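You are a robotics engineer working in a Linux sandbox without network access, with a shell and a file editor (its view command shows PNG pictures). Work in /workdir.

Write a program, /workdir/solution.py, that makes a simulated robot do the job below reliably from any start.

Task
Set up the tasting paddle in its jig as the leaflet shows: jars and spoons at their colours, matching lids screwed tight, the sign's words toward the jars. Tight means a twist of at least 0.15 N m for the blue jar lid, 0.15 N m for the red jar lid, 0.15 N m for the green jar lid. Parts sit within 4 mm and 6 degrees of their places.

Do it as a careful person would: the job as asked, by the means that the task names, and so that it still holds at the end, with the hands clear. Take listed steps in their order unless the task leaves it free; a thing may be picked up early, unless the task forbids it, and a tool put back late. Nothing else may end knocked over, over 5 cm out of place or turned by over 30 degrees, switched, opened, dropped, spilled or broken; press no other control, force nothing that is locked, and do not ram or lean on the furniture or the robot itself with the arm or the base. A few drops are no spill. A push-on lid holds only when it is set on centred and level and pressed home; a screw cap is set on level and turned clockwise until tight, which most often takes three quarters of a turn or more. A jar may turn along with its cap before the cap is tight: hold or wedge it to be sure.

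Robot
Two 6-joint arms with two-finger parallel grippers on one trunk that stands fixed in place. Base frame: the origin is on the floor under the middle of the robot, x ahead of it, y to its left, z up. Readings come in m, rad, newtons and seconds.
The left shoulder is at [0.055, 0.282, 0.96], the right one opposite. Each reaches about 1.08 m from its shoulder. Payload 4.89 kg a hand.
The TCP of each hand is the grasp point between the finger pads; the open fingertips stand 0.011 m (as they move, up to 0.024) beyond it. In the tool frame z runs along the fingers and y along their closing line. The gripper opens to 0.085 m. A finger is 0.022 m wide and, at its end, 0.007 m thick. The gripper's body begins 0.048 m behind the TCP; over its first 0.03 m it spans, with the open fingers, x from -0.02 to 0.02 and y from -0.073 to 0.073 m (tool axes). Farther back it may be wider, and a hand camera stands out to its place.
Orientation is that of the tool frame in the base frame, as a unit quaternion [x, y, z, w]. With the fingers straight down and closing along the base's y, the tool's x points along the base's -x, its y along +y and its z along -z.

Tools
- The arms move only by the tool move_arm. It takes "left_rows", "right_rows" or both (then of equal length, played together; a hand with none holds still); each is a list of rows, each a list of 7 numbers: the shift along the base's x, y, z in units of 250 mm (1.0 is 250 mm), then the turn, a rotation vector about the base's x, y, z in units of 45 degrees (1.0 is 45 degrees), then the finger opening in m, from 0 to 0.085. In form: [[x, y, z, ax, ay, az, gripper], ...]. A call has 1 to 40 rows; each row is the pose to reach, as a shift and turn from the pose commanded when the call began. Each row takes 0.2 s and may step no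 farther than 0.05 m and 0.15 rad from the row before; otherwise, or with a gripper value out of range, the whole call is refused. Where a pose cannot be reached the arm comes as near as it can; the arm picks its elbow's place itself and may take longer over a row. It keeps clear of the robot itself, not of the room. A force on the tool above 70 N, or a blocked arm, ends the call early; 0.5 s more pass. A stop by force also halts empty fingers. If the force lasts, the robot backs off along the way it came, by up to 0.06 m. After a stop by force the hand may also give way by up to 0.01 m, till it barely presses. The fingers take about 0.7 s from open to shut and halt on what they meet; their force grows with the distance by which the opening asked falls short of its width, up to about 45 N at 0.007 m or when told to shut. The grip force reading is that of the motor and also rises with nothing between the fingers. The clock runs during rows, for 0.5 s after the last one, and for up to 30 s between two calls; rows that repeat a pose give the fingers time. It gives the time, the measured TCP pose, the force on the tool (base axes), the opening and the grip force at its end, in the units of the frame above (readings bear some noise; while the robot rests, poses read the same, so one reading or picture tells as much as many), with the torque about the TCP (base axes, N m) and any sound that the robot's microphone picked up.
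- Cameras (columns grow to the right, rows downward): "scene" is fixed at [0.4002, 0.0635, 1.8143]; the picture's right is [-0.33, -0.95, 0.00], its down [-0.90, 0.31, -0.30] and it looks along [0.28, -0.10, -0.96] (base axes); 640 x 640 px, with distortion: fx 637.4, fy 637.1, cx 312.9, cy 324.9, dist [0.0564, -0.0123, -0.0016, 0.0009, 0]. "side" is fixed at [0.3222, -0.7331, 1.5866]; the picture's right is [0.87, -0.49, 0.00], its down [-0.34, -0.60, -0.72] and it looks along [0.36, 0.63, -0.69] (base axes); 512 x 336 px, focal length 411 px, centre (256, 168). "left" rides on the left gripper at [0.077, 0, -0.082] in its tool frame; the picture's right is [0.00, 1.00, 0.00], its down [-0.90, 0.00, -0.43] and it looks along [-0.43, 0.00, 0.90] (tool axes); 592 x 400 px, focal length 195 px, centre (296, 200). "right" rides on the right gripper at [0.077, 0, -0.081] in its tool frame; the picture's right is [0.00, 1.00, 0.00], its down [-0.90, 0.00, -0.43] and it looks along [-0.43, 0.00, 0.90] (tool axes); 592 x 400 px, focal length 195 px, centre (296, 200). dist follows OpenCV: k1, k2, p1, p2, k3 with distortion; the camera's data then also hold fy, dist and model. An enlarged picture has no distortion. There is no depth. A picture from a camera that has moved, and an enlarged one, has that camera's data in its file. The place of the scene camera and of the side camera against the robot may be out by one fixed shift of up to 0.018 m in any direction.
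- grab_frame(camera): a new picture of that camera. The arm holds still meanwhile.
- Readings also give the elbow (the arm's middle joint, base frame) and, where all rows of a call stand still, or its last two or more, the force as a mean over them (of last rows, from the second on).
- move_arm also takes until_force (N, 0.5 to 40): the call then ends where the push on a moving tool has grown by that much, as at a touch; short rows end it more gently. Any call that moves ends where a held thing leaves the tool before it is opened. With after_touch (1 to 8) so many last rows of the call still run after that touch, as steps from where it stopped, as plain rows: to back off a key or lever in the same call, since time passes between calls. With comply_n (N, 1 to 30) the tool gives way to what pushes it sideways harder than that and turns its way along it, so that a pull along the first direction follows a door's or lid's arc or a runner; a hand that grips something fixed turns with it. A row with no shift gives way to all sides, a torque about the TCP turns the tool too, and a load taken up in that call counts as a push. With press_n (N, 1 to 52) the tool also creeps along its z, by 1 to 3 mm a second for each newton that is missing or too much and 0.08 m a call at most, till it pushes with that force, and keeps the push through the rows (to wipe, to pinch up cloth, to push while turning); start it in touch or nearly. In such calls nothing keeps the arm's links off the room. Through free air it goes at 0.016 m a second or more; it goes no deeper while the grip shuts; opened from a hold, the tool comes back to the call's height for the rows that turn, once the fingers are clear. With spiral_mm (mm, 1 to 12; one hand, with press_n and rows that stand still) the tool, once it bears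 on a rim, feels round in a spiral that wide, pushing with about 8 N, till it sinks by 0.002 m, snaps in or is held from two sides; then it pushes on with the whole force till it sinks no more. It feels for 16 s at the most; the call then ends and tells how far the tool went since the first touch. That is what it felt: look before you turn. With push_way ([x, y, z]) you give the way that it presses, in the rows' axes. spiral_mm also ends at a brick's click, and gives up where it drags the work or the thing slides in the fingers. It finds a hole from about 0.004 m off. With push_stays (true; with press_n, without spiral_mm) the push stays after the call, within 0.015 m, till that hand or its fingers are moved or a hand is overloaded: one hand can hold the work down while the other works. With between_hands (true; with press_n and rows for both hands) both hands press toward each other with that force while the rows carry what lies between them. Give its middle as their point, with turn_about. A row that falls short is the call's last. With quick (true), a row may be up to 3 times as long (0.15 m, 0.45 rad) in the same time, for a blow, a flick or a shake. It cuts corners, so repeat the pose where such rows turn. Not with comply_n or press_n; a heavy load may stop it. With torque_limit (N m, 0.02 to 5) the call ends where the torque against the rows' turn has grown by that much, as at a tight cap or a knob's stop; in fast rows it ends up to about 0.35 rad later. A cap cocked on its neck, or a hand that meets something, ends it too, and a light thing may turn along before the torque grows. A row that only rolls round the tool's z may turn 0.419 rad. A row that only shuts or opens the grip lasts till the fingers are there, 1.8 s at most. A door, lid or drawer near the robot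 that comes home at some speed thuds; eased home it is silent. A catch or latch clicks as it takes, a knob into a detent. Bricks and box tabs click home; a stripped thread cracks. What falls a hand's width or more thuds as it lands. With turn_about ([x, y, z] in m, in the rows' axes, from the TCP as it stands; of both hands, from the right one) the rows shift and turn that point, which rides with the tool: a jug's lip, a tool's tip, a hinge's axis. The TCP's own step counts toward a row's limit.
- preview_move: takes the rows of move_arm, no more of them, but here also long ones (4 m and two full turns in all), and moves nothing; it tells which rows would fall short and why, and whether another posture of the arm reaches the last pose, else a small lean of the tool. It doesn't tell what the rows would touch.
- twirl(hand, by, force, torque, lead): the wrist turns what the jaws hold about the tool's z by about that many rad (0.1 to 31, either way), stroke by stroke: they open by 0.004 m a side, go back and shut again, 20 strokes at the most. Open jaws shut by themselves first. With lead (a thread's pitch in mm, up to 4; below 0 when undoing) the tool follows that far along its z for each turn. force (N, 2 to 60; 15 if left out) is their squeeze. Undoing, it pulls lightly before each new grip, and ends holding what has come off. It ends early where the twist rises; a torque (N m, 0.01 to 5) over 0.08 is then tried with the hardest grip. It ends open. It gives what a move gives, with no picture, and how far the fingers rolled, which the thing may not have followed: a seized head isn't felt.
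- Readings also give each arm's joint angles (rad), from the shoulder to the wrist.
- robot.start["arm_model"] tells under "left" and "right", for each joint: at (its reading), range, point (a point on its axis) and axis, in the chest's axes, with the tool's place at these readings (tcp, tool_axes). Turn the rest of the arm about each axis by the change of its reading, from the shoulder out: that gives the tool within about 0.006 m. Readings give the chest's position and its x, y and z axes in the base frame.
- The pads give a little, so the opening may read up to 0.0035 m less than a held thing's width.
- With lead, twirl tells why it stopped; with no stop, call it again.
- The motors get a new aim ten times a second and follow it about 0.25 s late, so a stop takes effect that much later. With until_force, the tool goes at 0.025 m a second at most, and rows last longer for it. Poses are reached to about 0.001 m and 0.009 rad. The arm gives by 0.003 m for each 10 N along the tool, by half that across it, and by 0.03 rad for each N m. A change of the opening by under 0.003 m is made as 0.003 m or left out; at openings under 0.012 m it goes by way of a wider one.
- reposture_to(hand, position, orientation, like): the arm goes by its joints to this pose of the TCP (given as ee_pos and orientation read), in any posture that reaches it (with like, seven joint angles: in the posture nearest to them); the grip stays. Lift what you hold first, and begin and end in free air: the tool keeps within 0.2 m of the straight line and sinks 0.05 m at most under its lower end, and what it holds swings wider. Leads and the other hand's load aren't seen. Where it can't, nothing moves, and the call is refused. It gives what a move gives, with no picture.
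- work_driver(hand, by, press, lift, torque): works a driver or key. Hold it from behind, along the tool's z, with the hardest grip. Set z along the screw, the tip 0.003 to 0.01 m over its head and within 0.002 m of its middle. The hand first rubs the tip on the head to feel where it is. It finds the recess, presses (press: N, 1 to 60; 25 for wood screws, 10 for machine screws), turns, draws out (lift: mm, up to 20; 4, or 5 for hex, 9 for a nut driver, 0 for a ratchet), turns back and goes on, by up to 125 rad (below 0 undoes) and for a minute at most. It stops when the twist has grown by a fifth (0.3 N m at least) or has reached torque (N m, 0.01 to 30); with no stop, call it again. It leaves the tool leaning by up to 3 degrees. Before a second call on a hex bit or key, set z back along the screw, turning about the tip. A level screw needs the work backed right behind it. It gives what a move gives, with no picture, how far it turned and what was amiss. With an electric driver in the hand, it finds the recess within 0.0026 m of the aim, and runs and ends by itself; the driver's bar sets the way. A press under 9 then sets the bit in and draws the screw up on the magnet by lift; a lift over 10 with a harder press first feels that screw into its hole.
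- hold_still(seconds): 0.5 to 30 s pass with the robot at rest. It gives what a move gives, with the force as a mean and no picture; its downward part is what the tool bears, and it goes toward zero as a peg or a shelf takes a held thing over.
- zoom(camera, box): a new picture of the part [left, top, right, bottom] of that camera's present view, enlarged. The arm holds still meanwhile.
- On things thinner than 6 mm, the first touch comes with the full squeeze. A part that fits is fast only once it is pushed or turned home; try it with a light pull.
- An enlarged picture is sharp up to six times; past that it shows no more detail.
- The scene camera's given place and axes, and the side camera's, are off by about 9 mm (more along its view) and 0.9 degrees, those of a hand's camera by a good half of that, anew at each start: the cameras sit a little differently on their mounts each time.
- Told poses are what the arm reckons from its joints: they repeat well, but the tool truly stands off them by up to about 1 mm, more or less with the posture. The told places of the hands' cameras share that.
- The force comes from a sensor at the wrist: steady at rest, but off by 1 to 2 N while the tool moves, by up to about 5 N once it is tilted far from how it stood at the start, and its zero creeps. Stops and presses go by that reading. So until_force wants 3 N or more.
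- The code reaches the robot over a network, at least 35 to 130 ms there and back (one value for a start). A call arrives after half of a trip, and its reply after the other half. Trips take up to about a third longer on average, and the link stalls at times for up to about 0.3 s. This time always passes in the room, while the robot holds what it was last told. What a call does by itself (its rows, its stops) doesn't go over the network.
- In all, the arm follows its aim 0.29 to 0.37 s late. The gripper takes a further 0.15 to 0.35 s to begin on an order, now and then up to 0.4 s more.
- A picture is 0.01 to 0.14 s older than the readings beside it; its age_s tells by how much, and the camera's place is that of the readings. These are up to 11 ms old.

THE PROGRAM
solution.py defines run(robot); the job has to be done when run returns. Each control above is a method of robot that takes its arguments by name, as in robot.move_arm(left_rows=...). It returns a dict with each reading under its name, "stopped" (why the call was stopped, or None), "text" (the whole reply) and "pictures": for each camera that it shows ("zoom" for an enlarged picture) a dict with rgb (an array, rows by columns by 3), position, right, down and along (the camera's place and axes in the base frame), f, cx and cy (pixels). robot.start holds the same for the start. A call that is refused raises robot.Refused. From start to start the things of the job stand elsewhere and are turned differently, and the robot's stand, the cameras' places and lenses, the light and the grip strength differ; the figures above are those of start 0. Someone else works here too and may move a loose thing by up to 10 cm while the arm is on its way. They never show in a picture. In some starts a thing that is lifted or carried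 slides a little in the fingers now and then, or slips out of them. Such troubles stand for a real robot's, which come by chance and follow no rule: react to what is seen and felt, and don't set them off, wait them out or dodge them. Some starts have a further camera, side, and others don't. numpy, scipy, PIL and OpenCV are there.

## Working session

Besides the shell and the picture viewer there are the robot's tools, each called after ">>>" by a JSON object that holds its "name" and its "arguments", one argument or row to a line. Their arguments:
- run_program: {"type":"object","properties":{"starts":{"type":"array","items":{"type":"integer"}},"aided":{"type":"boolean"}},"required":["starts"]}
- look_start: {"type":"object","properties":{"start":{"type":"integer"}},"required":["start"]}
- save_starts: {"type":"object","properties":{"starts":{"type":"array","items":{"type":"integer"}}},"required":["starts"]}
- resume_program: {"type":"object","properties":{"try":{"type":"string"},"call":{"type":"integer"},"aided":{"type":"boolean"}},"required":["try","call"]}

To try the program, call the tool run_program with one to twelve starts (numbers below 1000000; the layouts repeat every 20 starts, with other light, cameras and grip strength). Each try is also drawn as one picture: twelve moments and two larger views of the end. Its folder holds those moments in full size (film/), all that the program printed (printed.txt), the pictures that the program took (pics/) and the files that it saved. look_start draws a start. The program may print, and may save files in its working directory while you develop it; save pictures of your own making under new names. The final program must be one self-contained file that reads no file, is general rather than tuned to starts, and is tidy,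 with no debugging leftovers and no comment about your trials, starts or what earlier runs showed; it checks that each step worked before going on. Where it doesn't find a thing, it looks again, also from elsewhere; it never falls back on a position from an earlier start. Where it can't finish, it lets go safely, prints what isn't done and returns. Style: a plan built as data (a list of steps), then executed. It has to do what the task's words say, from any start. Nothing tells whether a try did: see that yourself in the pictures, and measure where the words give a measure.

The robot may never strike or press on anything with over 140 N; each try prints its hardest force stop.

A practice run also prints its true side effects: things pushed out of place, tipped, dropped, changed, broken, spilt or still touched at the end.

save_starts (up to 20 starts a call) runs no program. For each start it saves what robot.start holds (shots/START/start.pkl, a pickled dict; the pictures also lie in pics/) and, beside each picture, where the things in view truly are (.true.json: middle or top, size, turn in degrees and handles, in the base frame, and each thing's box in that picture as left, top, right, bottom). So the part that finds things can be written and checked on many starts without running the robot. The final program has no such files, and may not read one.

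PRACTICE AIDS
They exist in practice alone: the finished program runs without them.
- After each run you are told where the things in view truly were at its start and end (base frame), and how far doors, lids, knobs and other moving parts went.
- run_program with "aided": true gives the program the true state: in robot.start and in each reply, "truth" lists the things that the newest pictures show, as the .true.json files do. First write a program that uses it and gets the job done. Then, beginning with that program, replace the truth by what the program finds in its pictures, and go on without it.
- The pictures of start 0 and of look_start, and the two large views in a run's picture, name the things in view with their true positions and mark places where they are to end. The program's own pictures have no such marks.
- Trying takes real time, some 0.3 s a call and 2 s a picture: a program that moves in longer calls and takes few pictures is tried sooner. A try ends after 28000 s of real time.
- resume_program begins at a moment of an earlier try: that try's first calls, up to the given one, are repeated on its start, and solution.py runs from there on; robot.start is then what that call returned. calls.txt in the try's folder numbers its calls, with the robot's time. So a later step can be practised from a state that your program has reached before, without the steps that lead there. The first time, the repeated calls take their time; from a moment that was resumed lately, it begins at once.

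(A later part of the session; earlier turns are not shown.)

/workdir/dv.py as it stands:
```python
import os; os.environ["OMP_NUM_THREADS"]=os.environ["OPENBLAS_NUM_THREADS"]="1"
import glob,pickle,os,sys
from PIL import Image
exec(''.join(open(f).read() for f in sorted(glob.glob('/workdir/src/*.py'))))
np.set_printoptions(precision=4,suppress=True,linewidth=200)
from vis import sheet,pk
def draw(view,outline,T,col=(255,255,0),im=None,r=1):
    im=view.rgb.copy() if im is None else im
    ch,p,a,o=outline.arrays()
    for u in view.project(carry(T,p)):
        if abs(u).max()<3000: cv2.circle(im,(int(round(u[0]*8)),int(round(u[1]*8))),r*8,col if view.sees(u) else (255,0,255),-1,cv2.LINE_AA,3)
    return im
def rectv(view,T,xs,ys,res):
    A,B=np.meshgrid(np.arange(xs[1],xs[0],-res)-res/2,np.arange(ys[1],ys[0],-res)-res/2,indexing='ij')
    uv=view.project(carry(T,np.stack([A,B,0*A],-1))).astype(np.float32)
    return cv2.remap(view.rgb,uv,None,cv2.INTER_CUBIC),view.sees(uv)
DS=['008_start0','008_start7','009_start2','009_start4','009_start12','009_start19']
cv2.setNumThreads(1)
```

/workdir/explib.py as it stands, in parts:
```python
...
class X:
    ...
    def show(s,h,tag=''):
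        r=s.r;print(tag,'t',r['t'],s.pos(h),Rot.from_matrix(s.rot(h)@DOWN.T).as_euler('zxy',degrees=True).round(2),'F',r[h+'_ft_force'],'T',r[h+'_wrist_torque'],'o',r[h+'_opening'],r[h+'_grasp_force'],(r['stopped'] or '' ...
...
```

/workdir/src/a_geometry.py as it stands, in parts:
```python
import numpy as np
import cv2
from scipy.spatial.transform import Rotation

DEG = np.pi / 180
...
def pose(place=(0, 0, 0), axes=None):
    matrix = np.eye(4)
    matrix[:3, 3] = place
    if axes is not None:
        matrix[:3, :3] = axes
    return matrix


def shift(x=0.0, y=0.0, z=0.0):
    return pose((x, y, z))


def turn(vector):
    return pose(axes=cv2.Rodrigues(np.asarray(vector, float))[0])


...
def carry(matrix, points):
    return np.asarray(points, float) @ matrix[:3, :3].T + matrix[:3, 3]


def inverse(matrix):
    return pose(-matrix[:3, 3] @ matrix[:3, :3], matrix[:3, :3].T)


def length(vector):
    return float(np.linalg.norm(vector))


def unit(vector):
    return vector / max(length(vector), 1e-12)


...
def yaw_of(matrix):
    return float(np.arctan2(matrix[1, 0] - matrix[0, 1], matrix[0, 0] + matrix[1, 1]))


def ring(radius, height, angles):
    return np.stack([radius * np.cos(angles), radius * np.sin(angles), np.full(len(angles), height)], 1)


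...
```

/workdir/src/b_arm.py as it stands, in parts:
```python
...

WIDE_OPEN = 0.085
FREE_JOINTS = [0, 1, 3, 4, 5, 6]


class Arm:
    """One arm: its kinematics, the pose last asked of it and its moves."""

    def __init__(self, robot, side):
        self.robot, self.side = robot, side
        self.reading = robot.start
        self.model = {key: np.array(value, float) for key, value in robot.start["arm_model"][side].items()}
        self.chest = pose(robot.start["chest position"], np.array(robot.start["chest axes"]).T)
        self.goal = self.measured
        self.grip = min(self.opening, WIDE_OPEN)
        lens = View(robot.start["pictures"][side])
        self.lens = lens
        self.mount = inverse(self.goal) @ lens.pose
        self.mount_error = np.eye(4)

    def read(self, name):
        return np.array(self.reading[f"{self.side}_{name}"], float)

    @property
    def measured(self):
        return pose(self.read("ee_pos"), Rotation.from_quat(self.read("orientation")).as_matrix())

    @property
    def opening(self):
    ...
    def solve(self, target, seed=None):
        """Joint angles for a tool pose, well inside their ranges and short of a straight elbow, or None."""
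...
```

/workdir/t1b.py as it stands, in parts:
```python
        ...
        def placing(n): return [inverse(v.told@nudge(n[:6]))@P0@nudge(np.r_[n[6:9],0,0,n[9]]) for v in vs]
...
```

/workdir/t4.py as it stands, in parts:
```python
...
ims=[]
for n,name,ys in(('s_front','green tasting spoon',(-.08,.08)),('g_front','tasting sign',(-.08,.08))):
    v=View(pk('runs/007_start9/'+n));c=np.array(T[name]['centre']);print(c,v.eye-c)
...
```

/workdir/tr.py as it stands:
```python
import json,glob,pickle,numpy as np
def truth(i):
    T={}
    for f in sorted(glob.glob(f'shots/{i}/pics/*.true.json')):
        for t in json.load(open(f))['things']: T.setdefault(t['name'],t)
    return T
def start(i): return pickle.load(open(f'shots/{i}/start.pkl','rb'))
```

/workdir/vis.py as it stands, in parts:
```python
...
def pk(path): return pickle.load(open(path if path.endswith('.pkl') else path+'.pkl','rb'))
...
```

View /workdir/tmp/a.png

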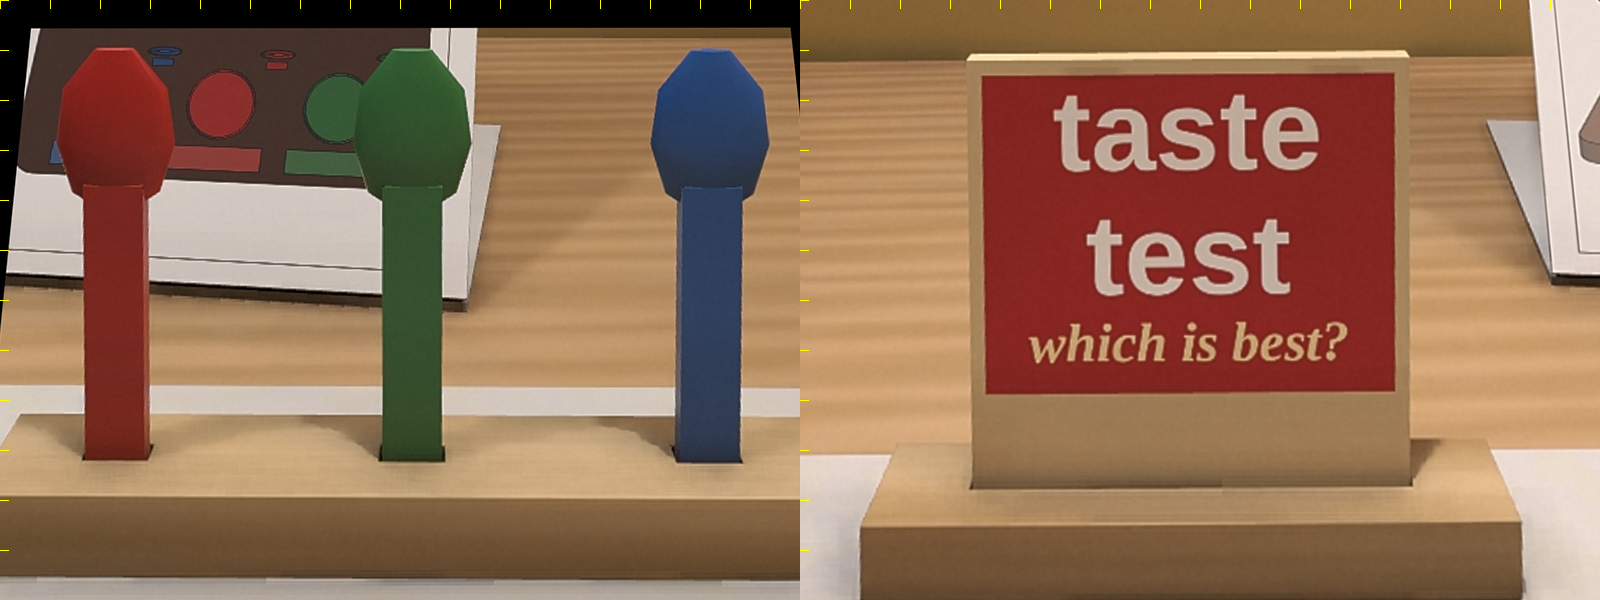

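```bash
cd /workdir && cat e2.py | head -70; cat runs/006_start9/printed.txt | cut -c1-260 | head -60; python -c "
from tr import *
s=start(0)
for k,v in s['arm_model']['left'].items(): print(k,np.round(v,3).tolist())
print([k for k in s])
"
```

```text
def run(robot):
    x=X(robot);L,Rr='left','right'
    x.g[Rr]=0.0
    def st(tag):
        r=x.r;a,b=x.T['green jar lid'],x.T['green sample jar']
        print(tag,r['t'],x.pos(Rr),Rot.from_matrix(x.rot(Rr)@DOWN.T).as_euler('zxy',degrees=True).round(1),r['right_ft_force'],r['right_wrist_torque'],r['right_opening'],'lid',a['centre'][2],a['tilt'],'jar',b['yaw'],'rel',(a['yaw']-b['yaw'])%360,x.T['walnut paddle']['centre'],(r['stopped'] or '')[:40],r.get('sound',''))
    def look(): x.note(robot.zoom(camera='right',box=[150,100,450,300]))
    for side in [.0015,.003,.0045]:
        x.go(Rr,g=.06)
        x.go(Rr,[.6938,-.103,.8245]);x.go(Rr,[.6938,-.103,.8245],ori(20),rs=.14);
        x.go(Rr,g=0);look();st('regrip')
        x.by(Rr,hold=4,press_n=11);st('press')
        x.by(Rr,[0,side,0],hold=3,press_n=11);look();st(f'side{side}')
        for k in range(4):
            x.by(Rr,dr=[0,0,-.2],rs=.05,press_n=11);look();st('turn')
        x.by(Rr,[0,-side,.003]);
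    x.go(Rr,g=.06);x.by(Rr,[0,0,.05]);look();st('end')
regrip 95.2 [ 0.6936 -0.1027  0.824 ] [19.9 -0.1 -0.2] [0.0, 0.0, -0.2] [0.0, -0.01, 0.01] 0.0455 lid 0.805 0 jar -83.0 rel 130.0 [0.71, -0.025, 0.761]  
press 97.0 [ 0.6939 -0.1026  0.8239] [19.9 -0.1 -0.4] [-2.8, -1.1, 10.2] [-0.01, 0.03, 0.01] 0.0455 lid 0.805 0 jar -83.0 rel 130.0 [0.71, -0.025, 0.761]  
side0.0015 98.6 [ 0.6939 -0.1023  0.8239] [19.8 -0.3 -0.5] [-1.3, -3.9, 12.3] [-0.06, 0.03, 0.0] 0.0455 lid 0.805 0 jar -83.0 rel 130.0 [0.71, -0.025, 0.761]  
turn 100.3 [ 0.6935 -0.1021  0.8237] [ 8.7 -0.3 -0.4] [-2.7, -4.0, 10.2] [-0.02, 0.05, 0.16] 0.0455 lid 0.805 0 jar -90.0 rel 126.0 [0.71, -0.025, 0.761]  
turn 102.0 [ 0.6937 -0.1018  0.8234] [-2.7 -0.4 -0.3] [-2.4, -2.8, 10.1] [-0.19, 0.04, 0.11] 0.0455 lid 0.805 0 jar -101.0 rel 125.0 [0.71, -0.025, 0.761]  
turn 103.8 [ 0.6936 -0.1019  0.8234] [-14.2  -0.5  -0.3] [0.2, -3.4, 10.2] [-0.1, 0.01, 0.11] 0.0455 lid 0.805 0 jar -111.0 rel 124.0 [0.71, -0.025, 0.761]  
turn 105.5 [ 0.6938 -0.1015  0.8233] [-25.7  -0.4  -0.1] [-2.0, -0.9, 10.6] [-0.06, 0.01, 0.14] 0.0455 lid 0.805 0 jar -123.0 rel 124.0 [0.71, -0.025, 0.761]  
regrip 113.3 [ 0.6931 -0.1032  0.8245] [20.  -0.2  0.1] [-0.4, 0.4, 2.6] [-0.07, -0.03, -0.01] 0.0455 lid 0.805 1 jar -123.0 rel 124.0 [0.71, -0.025, 0.761]  
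press 115.2 [ 0.693  -0.103   0.8245] [20.  -0.3 -0.1] [-2.3, 0.0, 10.4] [-0.16, -0.03, -0.03] 0.0455 lid 0.805 0 jar -123.0 rel 124.0 [0.71, -0.025, 0.761]  
side0.003 116.7 [ 0.6934 -0.102   0.8244] [19.8 -0.7 -0.1] [-3.1, -5.1, 11.6] [-0.29, -0.07, -0.07] 0.0455 lid 0.805 0 jar -123.0 rel 124.0 [0.71, -0.025, 0.761]  
turn 118.4 [ 0.6934 -0.1019  0.8239] [ 8.8 -0.5 -0. ] [0.1, -3.9, 8.5] [-0.19, -0.12, 0.14] 0.0452 lid 0.805 0 jar -130.0 rel 124.0 [0.71, -0.024, 0.761]  
turn 120.1 [ 0.6936 -0.1016  0.8239] [-2.7 -0.3 -0.1] [0.1, -3.0, 10.1] [-0.22, -0.12, 0.16] 0.0452 lid 0.805 0 jar -141.0 rel 123.0 [0.711, -0.024, 0.761]  
turn 122.0 [ 0.6935 -0.1015  0.8238] [-14.   -0.2  -0.1] [-2.5, -3.2, 11.5] [-0.24, 0.06, 0.19] 0.0452 lid 0.805 0 jar -153.0 rel 124.0 [0.711, -0.024, 0.761]  
turn 123.6 [ 0.6934 -0.1013  0.8237] [-25.4  -0.1   0. ] [-0.4, -2.9, 10.7] [-0.2, -0.03, 0.11] 0.0452 lid 0.805 0 jar -164.0 rel 124.0 [0.71, -0.024, 0.761]  
regrip 131.2 [ 0.6936 -0.103   0.8241] [19.9 -0.   0.1] [0.2, -0.1, 0.1] [0.02, 0.01, 0.0] 0.0455 lid 0.805 1 jar -164.0 rel 124.0 [0.71, -0.024, 0.761]  
press 133.1 [ 0.6936 -0.1024  0.8235] [19.9  0.  -0.1] [-2.1, 1.1, 10.1] [-0.02, 0.03, 0.02] 0.0455 lid 0.805 0 jar -164.0 rel 124.0 [0.711, -0.024, 0.761]  
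side0.0045 134.7 [ 0.6942 -0.1014  0.8237] [19.8 -0.7 -0. ] [-3.2, -9.4, 11.5] [-0.25, 0.03, 0.01] 0.0455 lid 0.805 1 jar -164.0 rel 123.0 [0.711, -0.024, 0.761]  
turn 136.3 [ 0.6941 -0.1013  0.8233] [ 8.8 -0.5 -0. ] [-3.4, -8.8, 10.4] [-0.44, -0.01, 0.26] 0.0455 lid 0.805 0 jar -170.0 rel 120.0 [0.711, -0.024, 0.761]  
turn 138.0 [ 0.6953 -0.1015  0.8224] [-2.7 -0.5 -0.3] [0.4, -8.4, 9.4] [-0.26, -0.02, 0.2] 0.0452 lid 0.805 0 jar -173.0 rel 119.0 [0.711, -0.024, 0.761]  
turn 139.7 [ 0.6953 -0.1017  0.8215] [-13.8  -0.6  -0.2] [1.1, -9.3, 11.9] [-0.22, 0.0, 0.26] 0.0447 lid 0.805 1 jar -180.0 rel 120.0 [0.71, -0.024, 0.761]  
turn 141.4 [ 0.695  -0.1017  0.8214] [-25.7  -0.5  -0.2] [-0.6, -7.9, 9.7] [-0.28, 0.0, 0.2] 0.0447 lid 0.805 1 jar 169.0 rel 119.0 [0.71, -0.024, 0.761]  
end 144.9 [ 0.6943 -0.1029  0.8688] [-26.    0.2  -0.1] [0.4, 0.2, -0.5] [-0.05, 0.01, 0.0] 0.0601 lid 0.805 0 jar 168.0 rel 120.0 [0.71, -0.024, 0.761]  
at [0.035, 0.386, 0.0, 1.49, 1.876, 1.57, 0.035]
range [[-2.967, 2.967], [-1.658, 1.955], [0.0, 0.0], [0.035, 2.862], [-1.152, 4.765], [-2.967, 2.967], [-3.054, 3.054]]
point [[0.06, 0.42, 0.0], [0.055, 0.282, 0.0], [0.055, 0.282, 0.0], [0.22, 0.408, 0.394], [0.594, 0.395, 0.276], [0.589, 0.268, 0.276], [0.689, 0.264, 0.176]]
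axis [[0.0, 0.0, -1.0], [0.034, 0.999, 0.0], [0.0, 0.0, 0.0], [0.034, 0.999, 0.0], [-0.034, -0.999, 0.0], [0.999, -0.034, -0.0], [0.0, 0.001, 1.0]]Traceback (most recent call last):
  File "<string>", line 4, in <module>
    for k,v in s['arm_model']['left'].items(): print(k,np.round(v,3).tolist())
                                                       ~~~~~~~~^^^^^
    return _wrapfunc(a, 'round', decimals=decimals, out=out)
    return _wrapit(obj, method, *args, **kwds)
    result = getattr(arr, method)(*args, **kwds)
numpy._core._exceptions._UFuncOutputCastingError: Cannot cast ufunc 'multiply' output from dtype('float64') to dtype('bool') with casting rule 'same_kind'
```

```bash
cd /workdir
python - <<'EOF'
import re
s=open('src/a_geometry.py').read()
s=s.replace("from scipy.spatial.transform import Rotation\n","from scipy.spatial import ConvexHull\nfrom scipy.spatial.transform import Rotation\n")
s=s.replace("import numpy as np\nimport cv2\n","from itertools import permutations, product\n\nimport cv2\nimport numpy as np\n")
s=s.rstrip()+'''


def box(xs, ys, zs):
    return np.array(list(product(xs, ys, zs)), float)


def block(half_x, half_y, low, high):
    return box((-half_x, half_x), (-half_y, half_y), (low, high))


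def drum(radius, low, high):
    return np.vstack([ring(radius / np.cos(15 * DEG), height, np.arange(12) * 30 * DEG) for height in (low, high)])


def skin(bodies, spacing):
    """Points spread over the faces of convex bodies."""
    points = []
    for corners in bodies:
        for a, b, c in corners[ConvexHull(corners).simplices]:
            count = int(max(length(a - b), length(b - c), length(c - a)) / spacing) + 1
            i, j = np.triu_indices(count + 1)
            points.append(a + np.outer(i, b - a) / count + np.outer(count - j, c - a) / count)
    points = np.vstack(bodies + points)
    thinned = np.unique(np.round(points / spacing), axis=0, return_index=True)[1]
    return np.vstack(bodies + [points[thinned]])


class Solids:
    """Convex bodies, each given by its corners."""

    def __init__(self, bodies):
        faces = [np.unique(ConvexHull(corners).equations.round(6), axis=0) for corners in bodies]
        self.firsts = np.cumsum([0] + [len(each) for each in faces[:-1]])
        self.faces = np.vstack(faces).astype(np.float32)

    def heights(self, points):
        return self.faces[:, :3] @ np.asarray(points, np.float32).reshape(-1, 3).T + self.faces[:, 3:]

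    def gap(self, points):
        """The least distance of the points from the bodies, on the safe side; below zero inside."""
        heights = self.heights(points)
        return float(min(each.max(0).min() for each in np.split(heights, self.firsts[1:])))

    def hide(self, eye, points, margin=0.0):
        """Which points the bodies hide from the eye."""
        near, far = self.heights(points) - margin, self.heights(eye) - margin
        crossing = near / np.where(near == far, 1e-9, near - far)
        enter = np.maximum.reduceat(np.where(near > 0, np.where(far > 0, 2, crossing), 0), self.firsts)
        leave = np.minimum.reduceat(np.where(far > 0, crossing, 1), self.firsts)
        return (enter < leave).any(0)
'''
open('src/a_geometry.py','w').write(s)
EOF
cat > src/c_view.py <<'EOF'


# ---------------------------------------------------------------- pictures

class View:
    """A picture with its camera's pose and lens, and maps of how well each pixel shows a colour."""

    def __init__(self, picture, mount_error=None):
        self.rgb = picture["rgb"]
        self.size = np.array(self.rgb.shape[1::-1])
        axes = np.stack([picture[name] for name in ("right", "down", "along")], 1)
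        self.told = pose(picture["position"], Rotation.from_matrix(axes).as_matrix())
        self.pose = self.told if mount_error is None else self.told @ mount_error
        self.focal = np.array([picture["f"], picture.get("fy") or picture["f"]], float)
        self.centre = np.array([picture["cx"], picture["cy"]], float) - 0.5
        self.dist = picture.get("dist")
        self.hands = []
        self.screen = None
        self.maps = {}

    @property
    def eye(self):
        return self.pose[:3, 3]

    def pixels(self, local):
        """Where points given in the camera's frame show."""
        flat = local[..., :2] / np.maximum(local[..., 2:], 1e-3)
        if self.dist is not None:
            k1, k2, p1, p2, k3 = self.dist
            x, y = np.moveaxis(np.clip(flat, -1.5, 1.5), -1, 0)
            r2 = x * x + y * y
            radial = 1 + r2 * (k1 + r2 * (k2 + r2 * k3))
            flat = np.stack([x * radial + 2 * p1 * x * y + p2 * (r2 + 2 * x * x),
                             y * radial + p1 * (r2 + 2 * y * y) + 2 * p2 * x * y], -1)
        return flat * self.focal + self.centre

    def project(self, points):
        return self.pixels(carry(inverse(self.pose), points))

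    def on_level(self, pixels, height):
        """The points at a height that pixels look at."""
        wanted = np.asarray(pixels, float)
        local = np.concatenate([(wanted - self.centre) / self.focal, np.ones(wanted.shape[:-1] + (1,))], -1)
        for _ in range(4):
            local[..., :2] += (wanted - self.pixels(local)) / self.focal
        rays = local @ self.pose[:3, :3].T
        return self.eye + rays * ((height - self.eye[2]) / np.minimum(rays[..., 2:], -1e-3))

    def frames(self, pixels):
        return np.all((pixels >= 1) & (pixels <= self.size - 2), -1)

    def sees(self, points):
        seen = self.frames(self.project(points))
        return seen if self.screen is None else seen & ~self.screen.hide(self.eye, points)

    def map(self, name):
        """Maps built from ratios of the colour channels, so that shadows leave them nearly alone."""
        if not self.maps:
            red, green, blue = cv2.split(np.log(cv2.GaussianBlur(self.rgb.astype(np.float32), (0, 0), 0.8) + 8))
            self.maps = {"blue": np.minimum(blue - red, 2 * (blue - green)),
                         "green": np.minimum(green - red, 2 * (green - blue)),
                         "red": red - green - np.maximum(green - blue, 0),
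                         "amber": np.minimum(green - blue, 2 * (red - green)),
                         "dark": -(red + green + blue) / 3}
        return self.maps[name]

    def sample(self, name, pixels):
        return cv2.remap(self.map(name), pixels.astype(np.float32), None, cv2.INTER_LINEAR,
                         borderMode=cv2.BORDER_REPLICATE)

    def blobs(self, colour, height, known=None):
        """The middle pixel and the area (m2) of each patch of a colour that the known solids don't cover."""
        mask = cv2.GaussianBlur(self.map(colour), (0, 0), 1.0) > COLOUR_LEVELS[colour]
        rows, columns = np.nonzero(mask)
        if known is not None:
            for first in range(0, len(rows), 5000):
                r, c = rows[first:first + 5000], columns[first:first + 5000]
                mask[r, c] = ~known.hide(self.eye, self.on_level(np.stack([c, r], 1), height - 0.03), 0.004)
        scale = length(self.on_level(self.size / 2, height) - self.eye) / self.focal[0]
        kernel = np.ones((2 * int(0.002 / scale) + 3,) * 2, np.uint8)
        mask = cv2.morphologyEx(mask.astype(np.uint8), cv2.MORPH_CLOSE, kernel)
        _, _, sizes, middles = cv2.connectedComponentsWithStats(mask)
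        depths = carry(inverse(self.pose), self.on_level(middles[1:], height))[:, 2]
        areas = sizes[1:, cv2.CC_STAT_AREA] * (depths / self.focal[0]) ** 2
        return [(middles[1 + k], areas[k]) for k in np.argsort(-areas) if areas[k] > 6e-5]


class Outline:
    """Points along a thing's edges, with the edge's direction, the way out, and the map that drops there."""

    def __init__(self):
        self.channels = np.zeros(0, "U6")
        self.points = self.along = self.outward = np.zeros((0, 3))

    def add(self, channel, points, along, outward):
        self.channels = np.append(self.channels, [channel] * len(points))
        self.points = np.vstack([self.points, points])
        self.along = np.vstack([self.along, np.broadcast_to(along, points.shape)])
        self.outward = np.vstack([self.outward, np.broadcast_to(outward, points.shape)])

    def segment(self, channel, start, end, outward, spacing=0.003):
        start, end = np.array(start, float), np.array(end, float)
        count = max(2, round(length(end - start) / spacing))
        parts = (np.arange(count) + 1) / (count + 1)
        self.add(channel, start + np.outer(parts, end - start), unit(end - start), outward)

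    def rectangle(self, channel, middle, half_a, half_b):
        for along, out in ((half_a, half_b), (half_a, -half_b), (half_b, half_a), (half_b, -half_a)):
            self.segment(channel, middle + out - along, middle + out + along, unit(out))

    def arc(self, channel, radius, height, angles, outward):
        """outward: the radial and the axial part of the way out."""
        radial = ring(1, 0, angles)
        self.add(channel, ring(radius, height, angles), np.cross(Z, radial), outward[0] * radial + outward[1] * Z)

    def flanks(self, channel, radius, low, high, eye):
        """The two straight edges with which a cylinder shows to the eye."""
        facing, half = facing_side(radius, eye)
        for point in ring(radius, 0, np.array([facing - half, facing + half])):
            self.segment(channel, point + Z * low, point + Z * high, unit(point), 0.002)


def facing_side(radius, eye):
    """The middle and half the width, as angles, of a cylinder's side that faces the eye."""
    return np.arctan2(eye[1], eye[0]), np.arccos(radius / max(length(eye[:2]), radius))


def match_edges(view, outline, placed, reach):
    """For each outline point in sight, the edge found within reach (m) across it."""
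    seen = view.sees(carry(view.pose @ placed, outline.points))
    channels, points = outline.channels[seen], outline.points[seen]
    local = carry(placed, points)
    spots = view.pixels(local)
    tangents, ways_out = (view.pixels(local + 1e-4 * way[seen] @ placed[:3, :3].T) - spots
                          for way in (outline.along, outline.outward))
    normals = tangents[:, ::-1] * [1, -1] / np.maximum(np.linalg.norm(tangents, axis=1, keepdims=True), 1e-9)
    normals *= np.where(np.sum(normals * ways_out, 1) < 0, -1, 1)[:, None]
    scales = np.maximum(local[:, 2], 0.02) / view.focal[0]
    span = max(3.0, reach * view.focal[0] / max(placed[2, 3], 0.05))
    steps = np.arange(-int(span) - 2, int(span) + 3)
    lines = spots[:, None] + steps[:, None] * normals[:, None]
    profiles = np.zeros(lines.shape[:2])
    for channel in set(channels):
        profiles[channels == channel] = view.sample(channel, lines[channels == channel])
    drops = (profiles[:, :-4] + profiles[:, 1:-3] - profiles[:, 3:-1] - profiles[:, 4:]) / 2
    steps = steps[2:-2]
    merit = np.minimum(drops, 0.3 + 0.3 * drops) * np.exp(-(steps / span) ** 2)
    best = np.clip(np.argmax(merit, 1), 1, len(steps) - 2)
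    before, peak, after = (drops[np.arange(len(best)), best + k] for k in (-1, 0, 1))
    offsets = steps[best] + np.clip((after - before) / np.maximum(2 * (2 * peak - before - after), 1e-6), -1, 1)
    return {"points": points, "targets": spots + offsets[:, None] * normals, "normals": normals,
            "scales": scales, "weights": np.clip((peak - 0.04) / 0.12, 0, 1)}


def fit_edges(views, outline_for, placing, spreads, reaches):
    """Fit a model's edges to pictures.

    placing(numbers) gives the model's pose in each view's camera frame, and spreads how far each number may
    be from zero. Gives the numbers, and for each view the share of the points in sight that met an edge.
    """
    spreads = np.array(spreads, float)
    numbers = np.zeros(len(spreads))

    def misses(trial):
        return [np.sum((view.pixels(carry(placed, m["points"])) - m["targets"]) * m["normals"], 1) * m["scales"]
                for view, placed, m in zip(views, placing(trial), matches)]

    for reach in reaches:
        matches = [match_edges(view, outline_for(inverse(placed)[:3, 3]), placed, reach)
                   for view, placed in zip(views, placing(numbers))]
        trust = np.concatenate([m["weights"] for m in matches])
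        now = np.concatenate(misses(numbers))
        slopes = np.stack([np.concatenate(misses(numbers + 1e-6 * e)) - now for e in np.eye(len(numbers))], 1) / 1e-6
        for limit in (1.2 * reach, 0.9 * reach, 0.7 * reach, 0.5 * reach):
            weights = trust * np.clip(1 - (now / limit) ** 2, 0, 1) ** 2 / (0.7 * reach) ** 2
            step = -np.linalg.solve(slopes.T @ (slopes * weights[:, None]) + np.diag(spreads ** -2),
                                    slopes.T @ (weights * now) + numbers / spreads ** 2)
            numbers, now = numbers + step, now + slopes @ step
    return numbers, [np.sum((np.abs(miss) < np.maximum(0.0006, m["scales"])) & (m["weights"] > 0.25)) / max(len(miss), 20)
                     for miss, m in zip(misses(numbers), matches)]
EOF
cat > src/d_things.py <<'EOF'


# ---------------------------------------------------------------- the things

COLOUR_LEVELS = {"blue": 0.2, "red": 0.45, "green": 0.14}
PADDLE_LEVEL = 0.774                            # about the height of the paddle's top
TABLE, BOARD, SEAT = -0.034, -0.026, -0.016     # the table, the board and the seats' floors, from that top
ROW_PITCH, LABEL_X = 0.078, -0.0513
ALL_ROUND = np.arange(-180, 180, 15) * DEG


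class Paddle:
    """The paddle. Its frame sits in the middle of its top, with the labels toward -x."""

    def __init__(self, where, colours):
        self.pose = where
        self.rows = dict(zip(colours, (ROW_PITCH, 0.0, -ROW_PITCH)))

    @classmethod
    def find(cls, view):
        """Look for three labels of different colours in a row."""
        spots = {colour: [view.on_level(middle, PADDLE_LEVEL) for middle, area in view.blobs(colour, PADDLE_LEVEL)
                          if 2e-4 < area < 1.6e-3] for colour in COLOUR_LEVELS}
        best, found = 0.02, None
        for colours in permutations(COLOUR_LEVELS):
            for left, middle, right in product(*(spots[colour] for colour in colours)):
                way = unit(left - right)
                misfit = length(left - middle - ROW_PITCH * way) + length(middle - right - ROW_PITCH * way)
                if misfit < best and way[1] > 0:
                    where = pose((left + middle + right) / 3, np.stack([np.cross(way, Z), way, Z], 1)) @ shift(-LABEL_X)
                    best, found = misfit, cls(where, colours)
        return found

    def at(self, x, y, z):
        return carry(self.pose, (x, y, z))

    def outline(self, eye):
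        edges = Outline()
        for colour, y in self.rows.items():
            edges.rectangle(colour, np.array([LABEL_X, y, 0]), X * 0.0075, Y * 0.031)
            edges.rectangle(colour, np.array([0.0105, y - 0.034, 0]), X * 0.0025, Y * 0.007)
            edges.rectangle("dark", np.array([0.018, y - 0.034, 0]), X * 0.003, Y * 0.0065)
        edges.rectangle("dark", np.array([0.048, 0, 0]), X * 0.003, Y * 0.0455)
        for out, half, run in ((X, 0.065, Y * 0.115), (-X, 0.065, Y * 0.115), (Y, 0.135, X * 0.045), (-Y, 0.135, X * 0.045)):
            if eye @ out < half:
                edges.segment("dark", out * half - run, out * half + run, out, 0.006)
        return edges

    def bodies(self):
        """The paddle and its jig."""
        return [carry(self.pose, each) for each in (block(0.065, 0.135, TABLE, 0), block(0.075, 0.145, TABLE, -0.01))]

    def surroundings(self):
        """The board, the table, and the space in which the leaflet stands."""
        leaflet = np.vstack([box((0.135, 0.5), (-0.4, 0.4), (TABLE,)), box((0.21, 0.5), (-0.4, 0.4), (0.25,))])
        return [carry(self.pose, each) for each in (box((-0.185, 0.115), (-0.36, 0.36), (TABLE, BOARD)),
                                                    box((-0.26, 0.6), (-1, 1), (-0.1, TABLE)), leaflet)]


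class Part:
    """A loose part. Its frame sits in its middle, with z upward once it is in place."""

    def __init__(self, colour):
        self.colour = colour
        self.name = f"{colour} {type(self).__name__.lower()}"
        self.pose = None
        self.seated = False
        self.points = skin(self.pieces, 0.006)

    def bodies(self, where=None):
        return [carry(self.pose if where is None else where, piece) for piece in self.pieces]


class RoundPart(Part):
    turns = ALL_ROUND
    holder = None

    def seat(self, paddle):
        return paddle.pose @ shift(-0.0162, paddle.rows[self.colour], self.seat_height)

    @staticmethod
    def tidy(where):
        """The same place and axis, with y level."""
        axis = where[:3, 2]
        level = unit(np.cross(Z, axis)) if length(axis[:2]) > 0.01 else unit(np.cross(axis, X))
        return pose(where[:3, 3], np.stack([np.cross(level, axis), level, axis], 1))


class Jar(RoundPart):
    pieces = [drum(0.022, -0.025, 0.025)]
    width, half_height, seat_height, sink = 0.044, 0.025, SEAT + 0.025, -SEAT
    rests = [shift(z=0.024)] + [turn(Z * yaw) @ shift(z=0.02) @ turn(Y * 90 * DEG) for yaw in ALL_ROUND[::2]]
    band, disc = (-0.0075, 0.010), (0.0172, 0.0235)

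    def outline(self, eye):
        edges = Outline()
        facing, half = facing_side(0.0222, eye)
        front = facing + np.linspace(-0.85, 0.85, 21) * half
        edges.arc(self.colour, 0.0222, self.band[0], front, (0, -1))
        edges.arc(self.colour, 0.0222, self.band[1], front, (0, 1))
        edges.flanks(self.colour, 0.0222, *self.band, eye)
        if eye[2] > 0.03:
            edges.arc("amber", *self.disc, facing + np.pi + np.linspace(-1.3, 1.3, 17), (1, 1))
        if abs(eye[2]) < 0.7 * length(eye[:2]):
            edges.flanks("amber", self.disc[0], 0.016, 0.023, eye)
            edges.flanks("amber", 0.02, -0.02, -0.01, eye)
        return edges


class Lid(RoundPart):
    pieces = [drum(0.023, -0.007, 0.007)]
    width, half_height, seat_height, sink = 0.046, 0.007, SEAT + 0.051, 0.0
    rests = [shift(z=0.005)]

    def outline(self, eye):
        edges = Outline()
        facing, half = facing_side(0.023, eye)
        up = np.sign(eye[2])
        edges.arc(self.colour, 0.0226, 0.0068 * up, facing + np.pi + np.linspace(-0.95, 0.95, 31) * (np.pi - half), (1, up))
        if half > 0.5:
            edges.arc(self.colour, 0.023, -0.007 * up, facing + np.linspace(-0.9, 0.9, 25) * half, (1, -up))
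            edges.flanks(self.colour, 0.023, -0.006, 0.006, eye)
        return edges


class FlatPart(Part):
    turns = [0.0]
    sink = -SEAT

    @staticmethod
    def tidy(where):
        return where


class Spoon(FlatPart):
    bowl = [(0.0036, 0.0495), (0.0091, 0.042), (0.012, 0.031), (0.0092, 0.021)]
    pieces = [block(0.0025, 0.006, -0.0495, 0.02),
              np.array([(x, y * side, z) for y, z in bowl for side in (-1, 1) for x in (-0.0025, 0.0025)])]
    holder = block(0.016, 0.031, -0.0495, -0.0315)
    width, half_height = 0.006, 0.0495
    rests = [shift(z=0.0495)] + [turn(Z * yaw) @ shift(z=0.002) @ turn(Y * 90 * DEG) for yaw in ALL_ROUND]

    def seat(self, paddle):
        return paddle.pose @ shift(0.018, paddle.rows[self.colour] - 0.034, SEAT + self.half_height)

    def outline(self, eye):
        edges = Outline()
        for sx, sy in product((-1, 1), repeat=2):
            if (sx * eye[0] > 0.0025) != (sy * eye[1] > 0.006):
                corner = np.array([0.0025 * sx, 0.006 * sy, 0])
                edges.segment(self.colour, corner - Z * 0.0495, corner + Z * 0.016, (sx, sy, 0))
        for out, half, run in ((X, 0.0025, Y * 0.006), (-X, 0.0025, Y * 0.006), (Y, 0.006, X * 0.0025), (-Y, 0.006, X * 0.0025)):
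            if (eye @ out > half) != (eye[2] < -0.0495):
                middle = out * half - Z * 0.0495
                edges.segment(self.colour, middle - run, middle + run, out - Z, 0.002)
        if abs(eye[0]) > 0.4 * length(eye):
            rim = np.array([(0, -y, z) for y, z in self.bowl[::-1]] + [(0, y, z) for y, z in self.bowl])
            for start, end in zip(rim, rim[1:]):
                edges.segment(self.colour, start, end, np.cross(X, end - start), 0.002)
        return edges


class Sign(FlatPart):
    """Its print is on the side toward -x."""

    pieces = [block(0.0025, 0.045, -0.0525, 0.0525)]
    holder = block(0.016, 0.066, -0.0525, -0.0345)
    width, half_height = 0.005, 0.0525
    rests = ([turn(Z * yaw) @ shift(z=0.0525) for yaw in ALL_ROUND[::2]] +
             [turn(Z * yaw) @ shift(z=0.002) @ turn(Y * 90 * DEG) for yaw in ALL_ROUND])

    def __init__(self):
        super().__init__("red")
        self.name = "sign"

    def seat(self, paddle):
        return paddle.pose @ shift(0.048, 0, SEAT + self.half_height)

    def outline(self, eye):
        edges = Outline()
        if -eye[0] > 0.15 * length(eye):
            edges.rectangle("red", np.array([-0.0026, 0, 0.0167]), Y * 0.042, Z * 0.0326)
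        return edges
EOF
python - <<'EOF'
s=open('/workdir/src/b_arm.py').read()
s=s.replace('''WIDE_OPEN = 0.085
FREE_JOINTS = [0, 1, 3, 4, 5, 6]
''','''WIDE_OPEN = 0.085
FREE_JOINTS = [0, 1, 3, 4, 5, 6]


def fingertip(opening):
    """How far the fingertips stand beyond the TCP."""
    return float(np.sqrt(0.057 ** 2 - (opening / 2 - 0.0062) ** 2) - 0.033)


def hand_pieces(opening):
    """The fingers, the gripper's body and its fittings as convex bodies in the tool's frame."""
    face, tip = opening / 2, fingertip(opening)
    elbow = 0.064 + 0.012 * opening / WIDE_OPEN
    pad = [(face, tip), (face + 0.007, tip), (face + 0.0135, tip - 0.006), (face + 0.0135, tip - 0.04), (face, tip - 0.04)]
    knuckle = [(face, tip - 0.04), (face + 0.031, tip - 0.044), (elbow, tip - 0.09), (elbow, -0.095), (0.004, -0.095)]
    fingers = [np.array([(x, y * side, z) for x in (-half, half) for y, z in profile])
               for half, profile in ((0.011, pad), (0.0195, knuckle)) for side in (-1, 1)]
    return fingers + [block(0.02, 0.03, -0.095, -0.048), drum(0.041, -0.2, -0.08),
                      box((-0.062, -0.035), (-0.02, 0.02), (-0.073, -0.12)),
                      box((0.03, 0.1), (-0.018, 0.018), (-0.078, -0.125))]


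@lru_cache(maxsize=None)
def hand_points(millimetres):
    pieces = hand_pieces(millimetres / 1000)
    return np.vstack([skin(pieces[:2], 0.005), skin(pieces[2:], 0.011)])
''')
open('/workdir/src/b_arm.py','w').write(s)
s=open('/workdir/src/a_geometry.py').read()
s=s.replace("from itertools","from functools import lru_cache\nfrom itertools")
open('/workdir/src/a_geometry.py','w').write(s)
s=open('/workdir/dv.py').read()
s=s.replace('''    ch,p,a,o=outline.arrays()
    for u in view.project(carry(T,p)):
''','''    if len(outline.points)==0: return im
    p=carry(T,outline.points)
    for u,ok in zip(view.project(p),view.sees(p)):
''').replace("col if view.sees(u) else","col if ok else").replace("view.sees(uv)","view.frames(uv)")
open('/workdir/dv.py','w').write(s)
EOF
cat > t5.py <<'EOF'
from dv import *
from tr import *
import time
print(len(hand_points(50)))
for i in range(20):
    s=start(i);T=truth(i);P=np.array(T['tasting sign']['centre'])*[1,1,0]+[-.073,-.26,.774] if 'tasting sign' in T else np.array(T['walnut paddle']['centre'])+[0,0,.013]
    out=[]
    for cam in s['pictures']:
        t=time.time();p=Paddle.find(View(s['pictures'][cam]))
        out.append(f"{cam}:"+('none' if p is None else f"{((p.pose[:2,3]-P[:2])*1e3).round()} {yaw_of(p.pose)/DEG:.0f} {''.join(c[0] for c in p.rows)}"))
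    print(i,out)
for d in DS:
    p=pk(f'runs/{d}/scene');P=np.array(p['truth']['tasting sign']['centre'])*[1,1,0]+[-.073,-.26,.774]
    for n in ['scene']+[os.path.basename(f) for f in sorted(glob.glob(f'runs/{d}/cal_*0.pkl'))]:
        q=Paddle.find(View(pk(f'runs/{d}/{n}')));print(d,n,None if q is None else ((q.pose[:2,3]-P[:2])*1e3).round(),end=' | ')
    print()
EOF
python t5.py
```

```text
1274
0 ['scene:[38. 15.] 1 brg', 'right:none', 'left:none', 'side:none']
1 ['scene:[  6. -10.] -2 brg', 'right:[ -7. -13.] 0 brg', 'left:none', 'side:[  0. -23.] -0 brg']
2 ['scene:[-3.  9.] -0 brg', 'right:none', 'left:none', 'side:none']
3 ['scene:[18.  5.] 0 brg', 'right:none', 'left:[ 11. -10.] -0 brg', 'side:none']
4 ['scene:[3. 7.] -1 brg', 'right:[1. 1.] -1 brg', 'left:[3. 4.] -1 brg', 'side:[-0.  6.] -0 brg']
5 ['scene:[ 5. 11.] -1 brg', 'right:[2. 6.] -1 brg', 'left:[  1. -11.] -1 brg', 'side:none']
6 ['scene:[22.  5.] -0 brg', 'right:[-1.  0.] -0 brg', 'left:[-3.  2.] 0 brg', 'side:[17.  2.] -1 brg']
7 ['scene:[-13.   0.] -1 brg', 'right:none', 'left:[  6. -10.] -0 brg', 'side:none']
8 ['scene:[-14. -11.] -1 brg', 'right:none', 'left:none', 'side:none']
9 ['scene:none', 'right:[ 1. -4.] -0 brg', 'left:[-4.  3.] 0 brg', 'side:none']
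10 ['scene:[-10.  12.] 0 brg', 'right:[-2. -2.] -1 brg', 'left:[-6. -7.] 0 brg', 'side:none']
11 ['scene:[-6.  5.] -0 brg', 'right:[ 1. -2.] 0 brg', 'left:[4. 7.] 0 brg', 'side:none']
12 ['scene:[23. 10.] -1 brg', 'right:[0. 6.] -0 brg', 'left:[ 1. -0.] -1 brg', 'side:[17.  3.] -1 brg']
13 ['scene:[  0. -16.] -0 brg', 'right:none', 'left:none', 'side:none']
14 ['scene:[6. 9.] -0 brg', 'right:[4. 6.] -1 brg', 'left:[ 2. -1.] -1 brg', 'side:none']
15 ['scene:[23. -8.] 2 brg', 'right:[  2. -10.] 0 brg', 'left:[-1. -9.] -1 brg', 'side:[9. 6.] -0 brg']
16 ['scene:none', 'right:[-1. -7.] 1 brg', 'left:[  2. -17.] -2 brg', 'side:none']
17 ['scene:[-11.   0.] -1 brg', 'right:[ 168. -266.] -1 rgb', 'left:[-0.  9.] -1 brg', 'side:[-0.  5.] 0 brg']
18 ['scene:[25.  3.] -0 brg', 'right:[-0.  7.] 0 brg', 'left:none', 'side:[ 17. -14.] -0 brg']
19 ['scene:[  6. -15.] -1 brg', 'right:[3. 2.] -1 brg', 'left:none', 'side:none']
008_start0 scene [38. 15.] | 008_start0 cal_left0.pkl [ 2. -1.] | 008_start0 cal_right0.pkl [ 0. -5.] | 
008_start7 scene [-13.   0.] | 008_start7 cal_left0.pkl [-1. -0.] | 008_start7 cal_right0.pkl [8. 0.] | 
009_start2 scene [-3.  9.] | 009_start2 cal_left0.pkl [-4.  6.] | 009_start2 cal_right0.pkl [2. 1.] | 
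009_start4 scene [3. 7.] | 009_start4 cal_left0.pkl [4. 5.] | 009_start4 cal_right0.pkl [0. 3.] | 
009_start12 scene [23. 10.] | 009_start12 cal_left0.pkl [2. 3.] | 009_start12 cal_right0.pkl [2. 5.] | 
009_start19 scene [  6. -16.] | 009_start19 cal_left0.pkl [ 1. -8.] | 009_start19 cal_right0.pkl [0. 2.] | 
```

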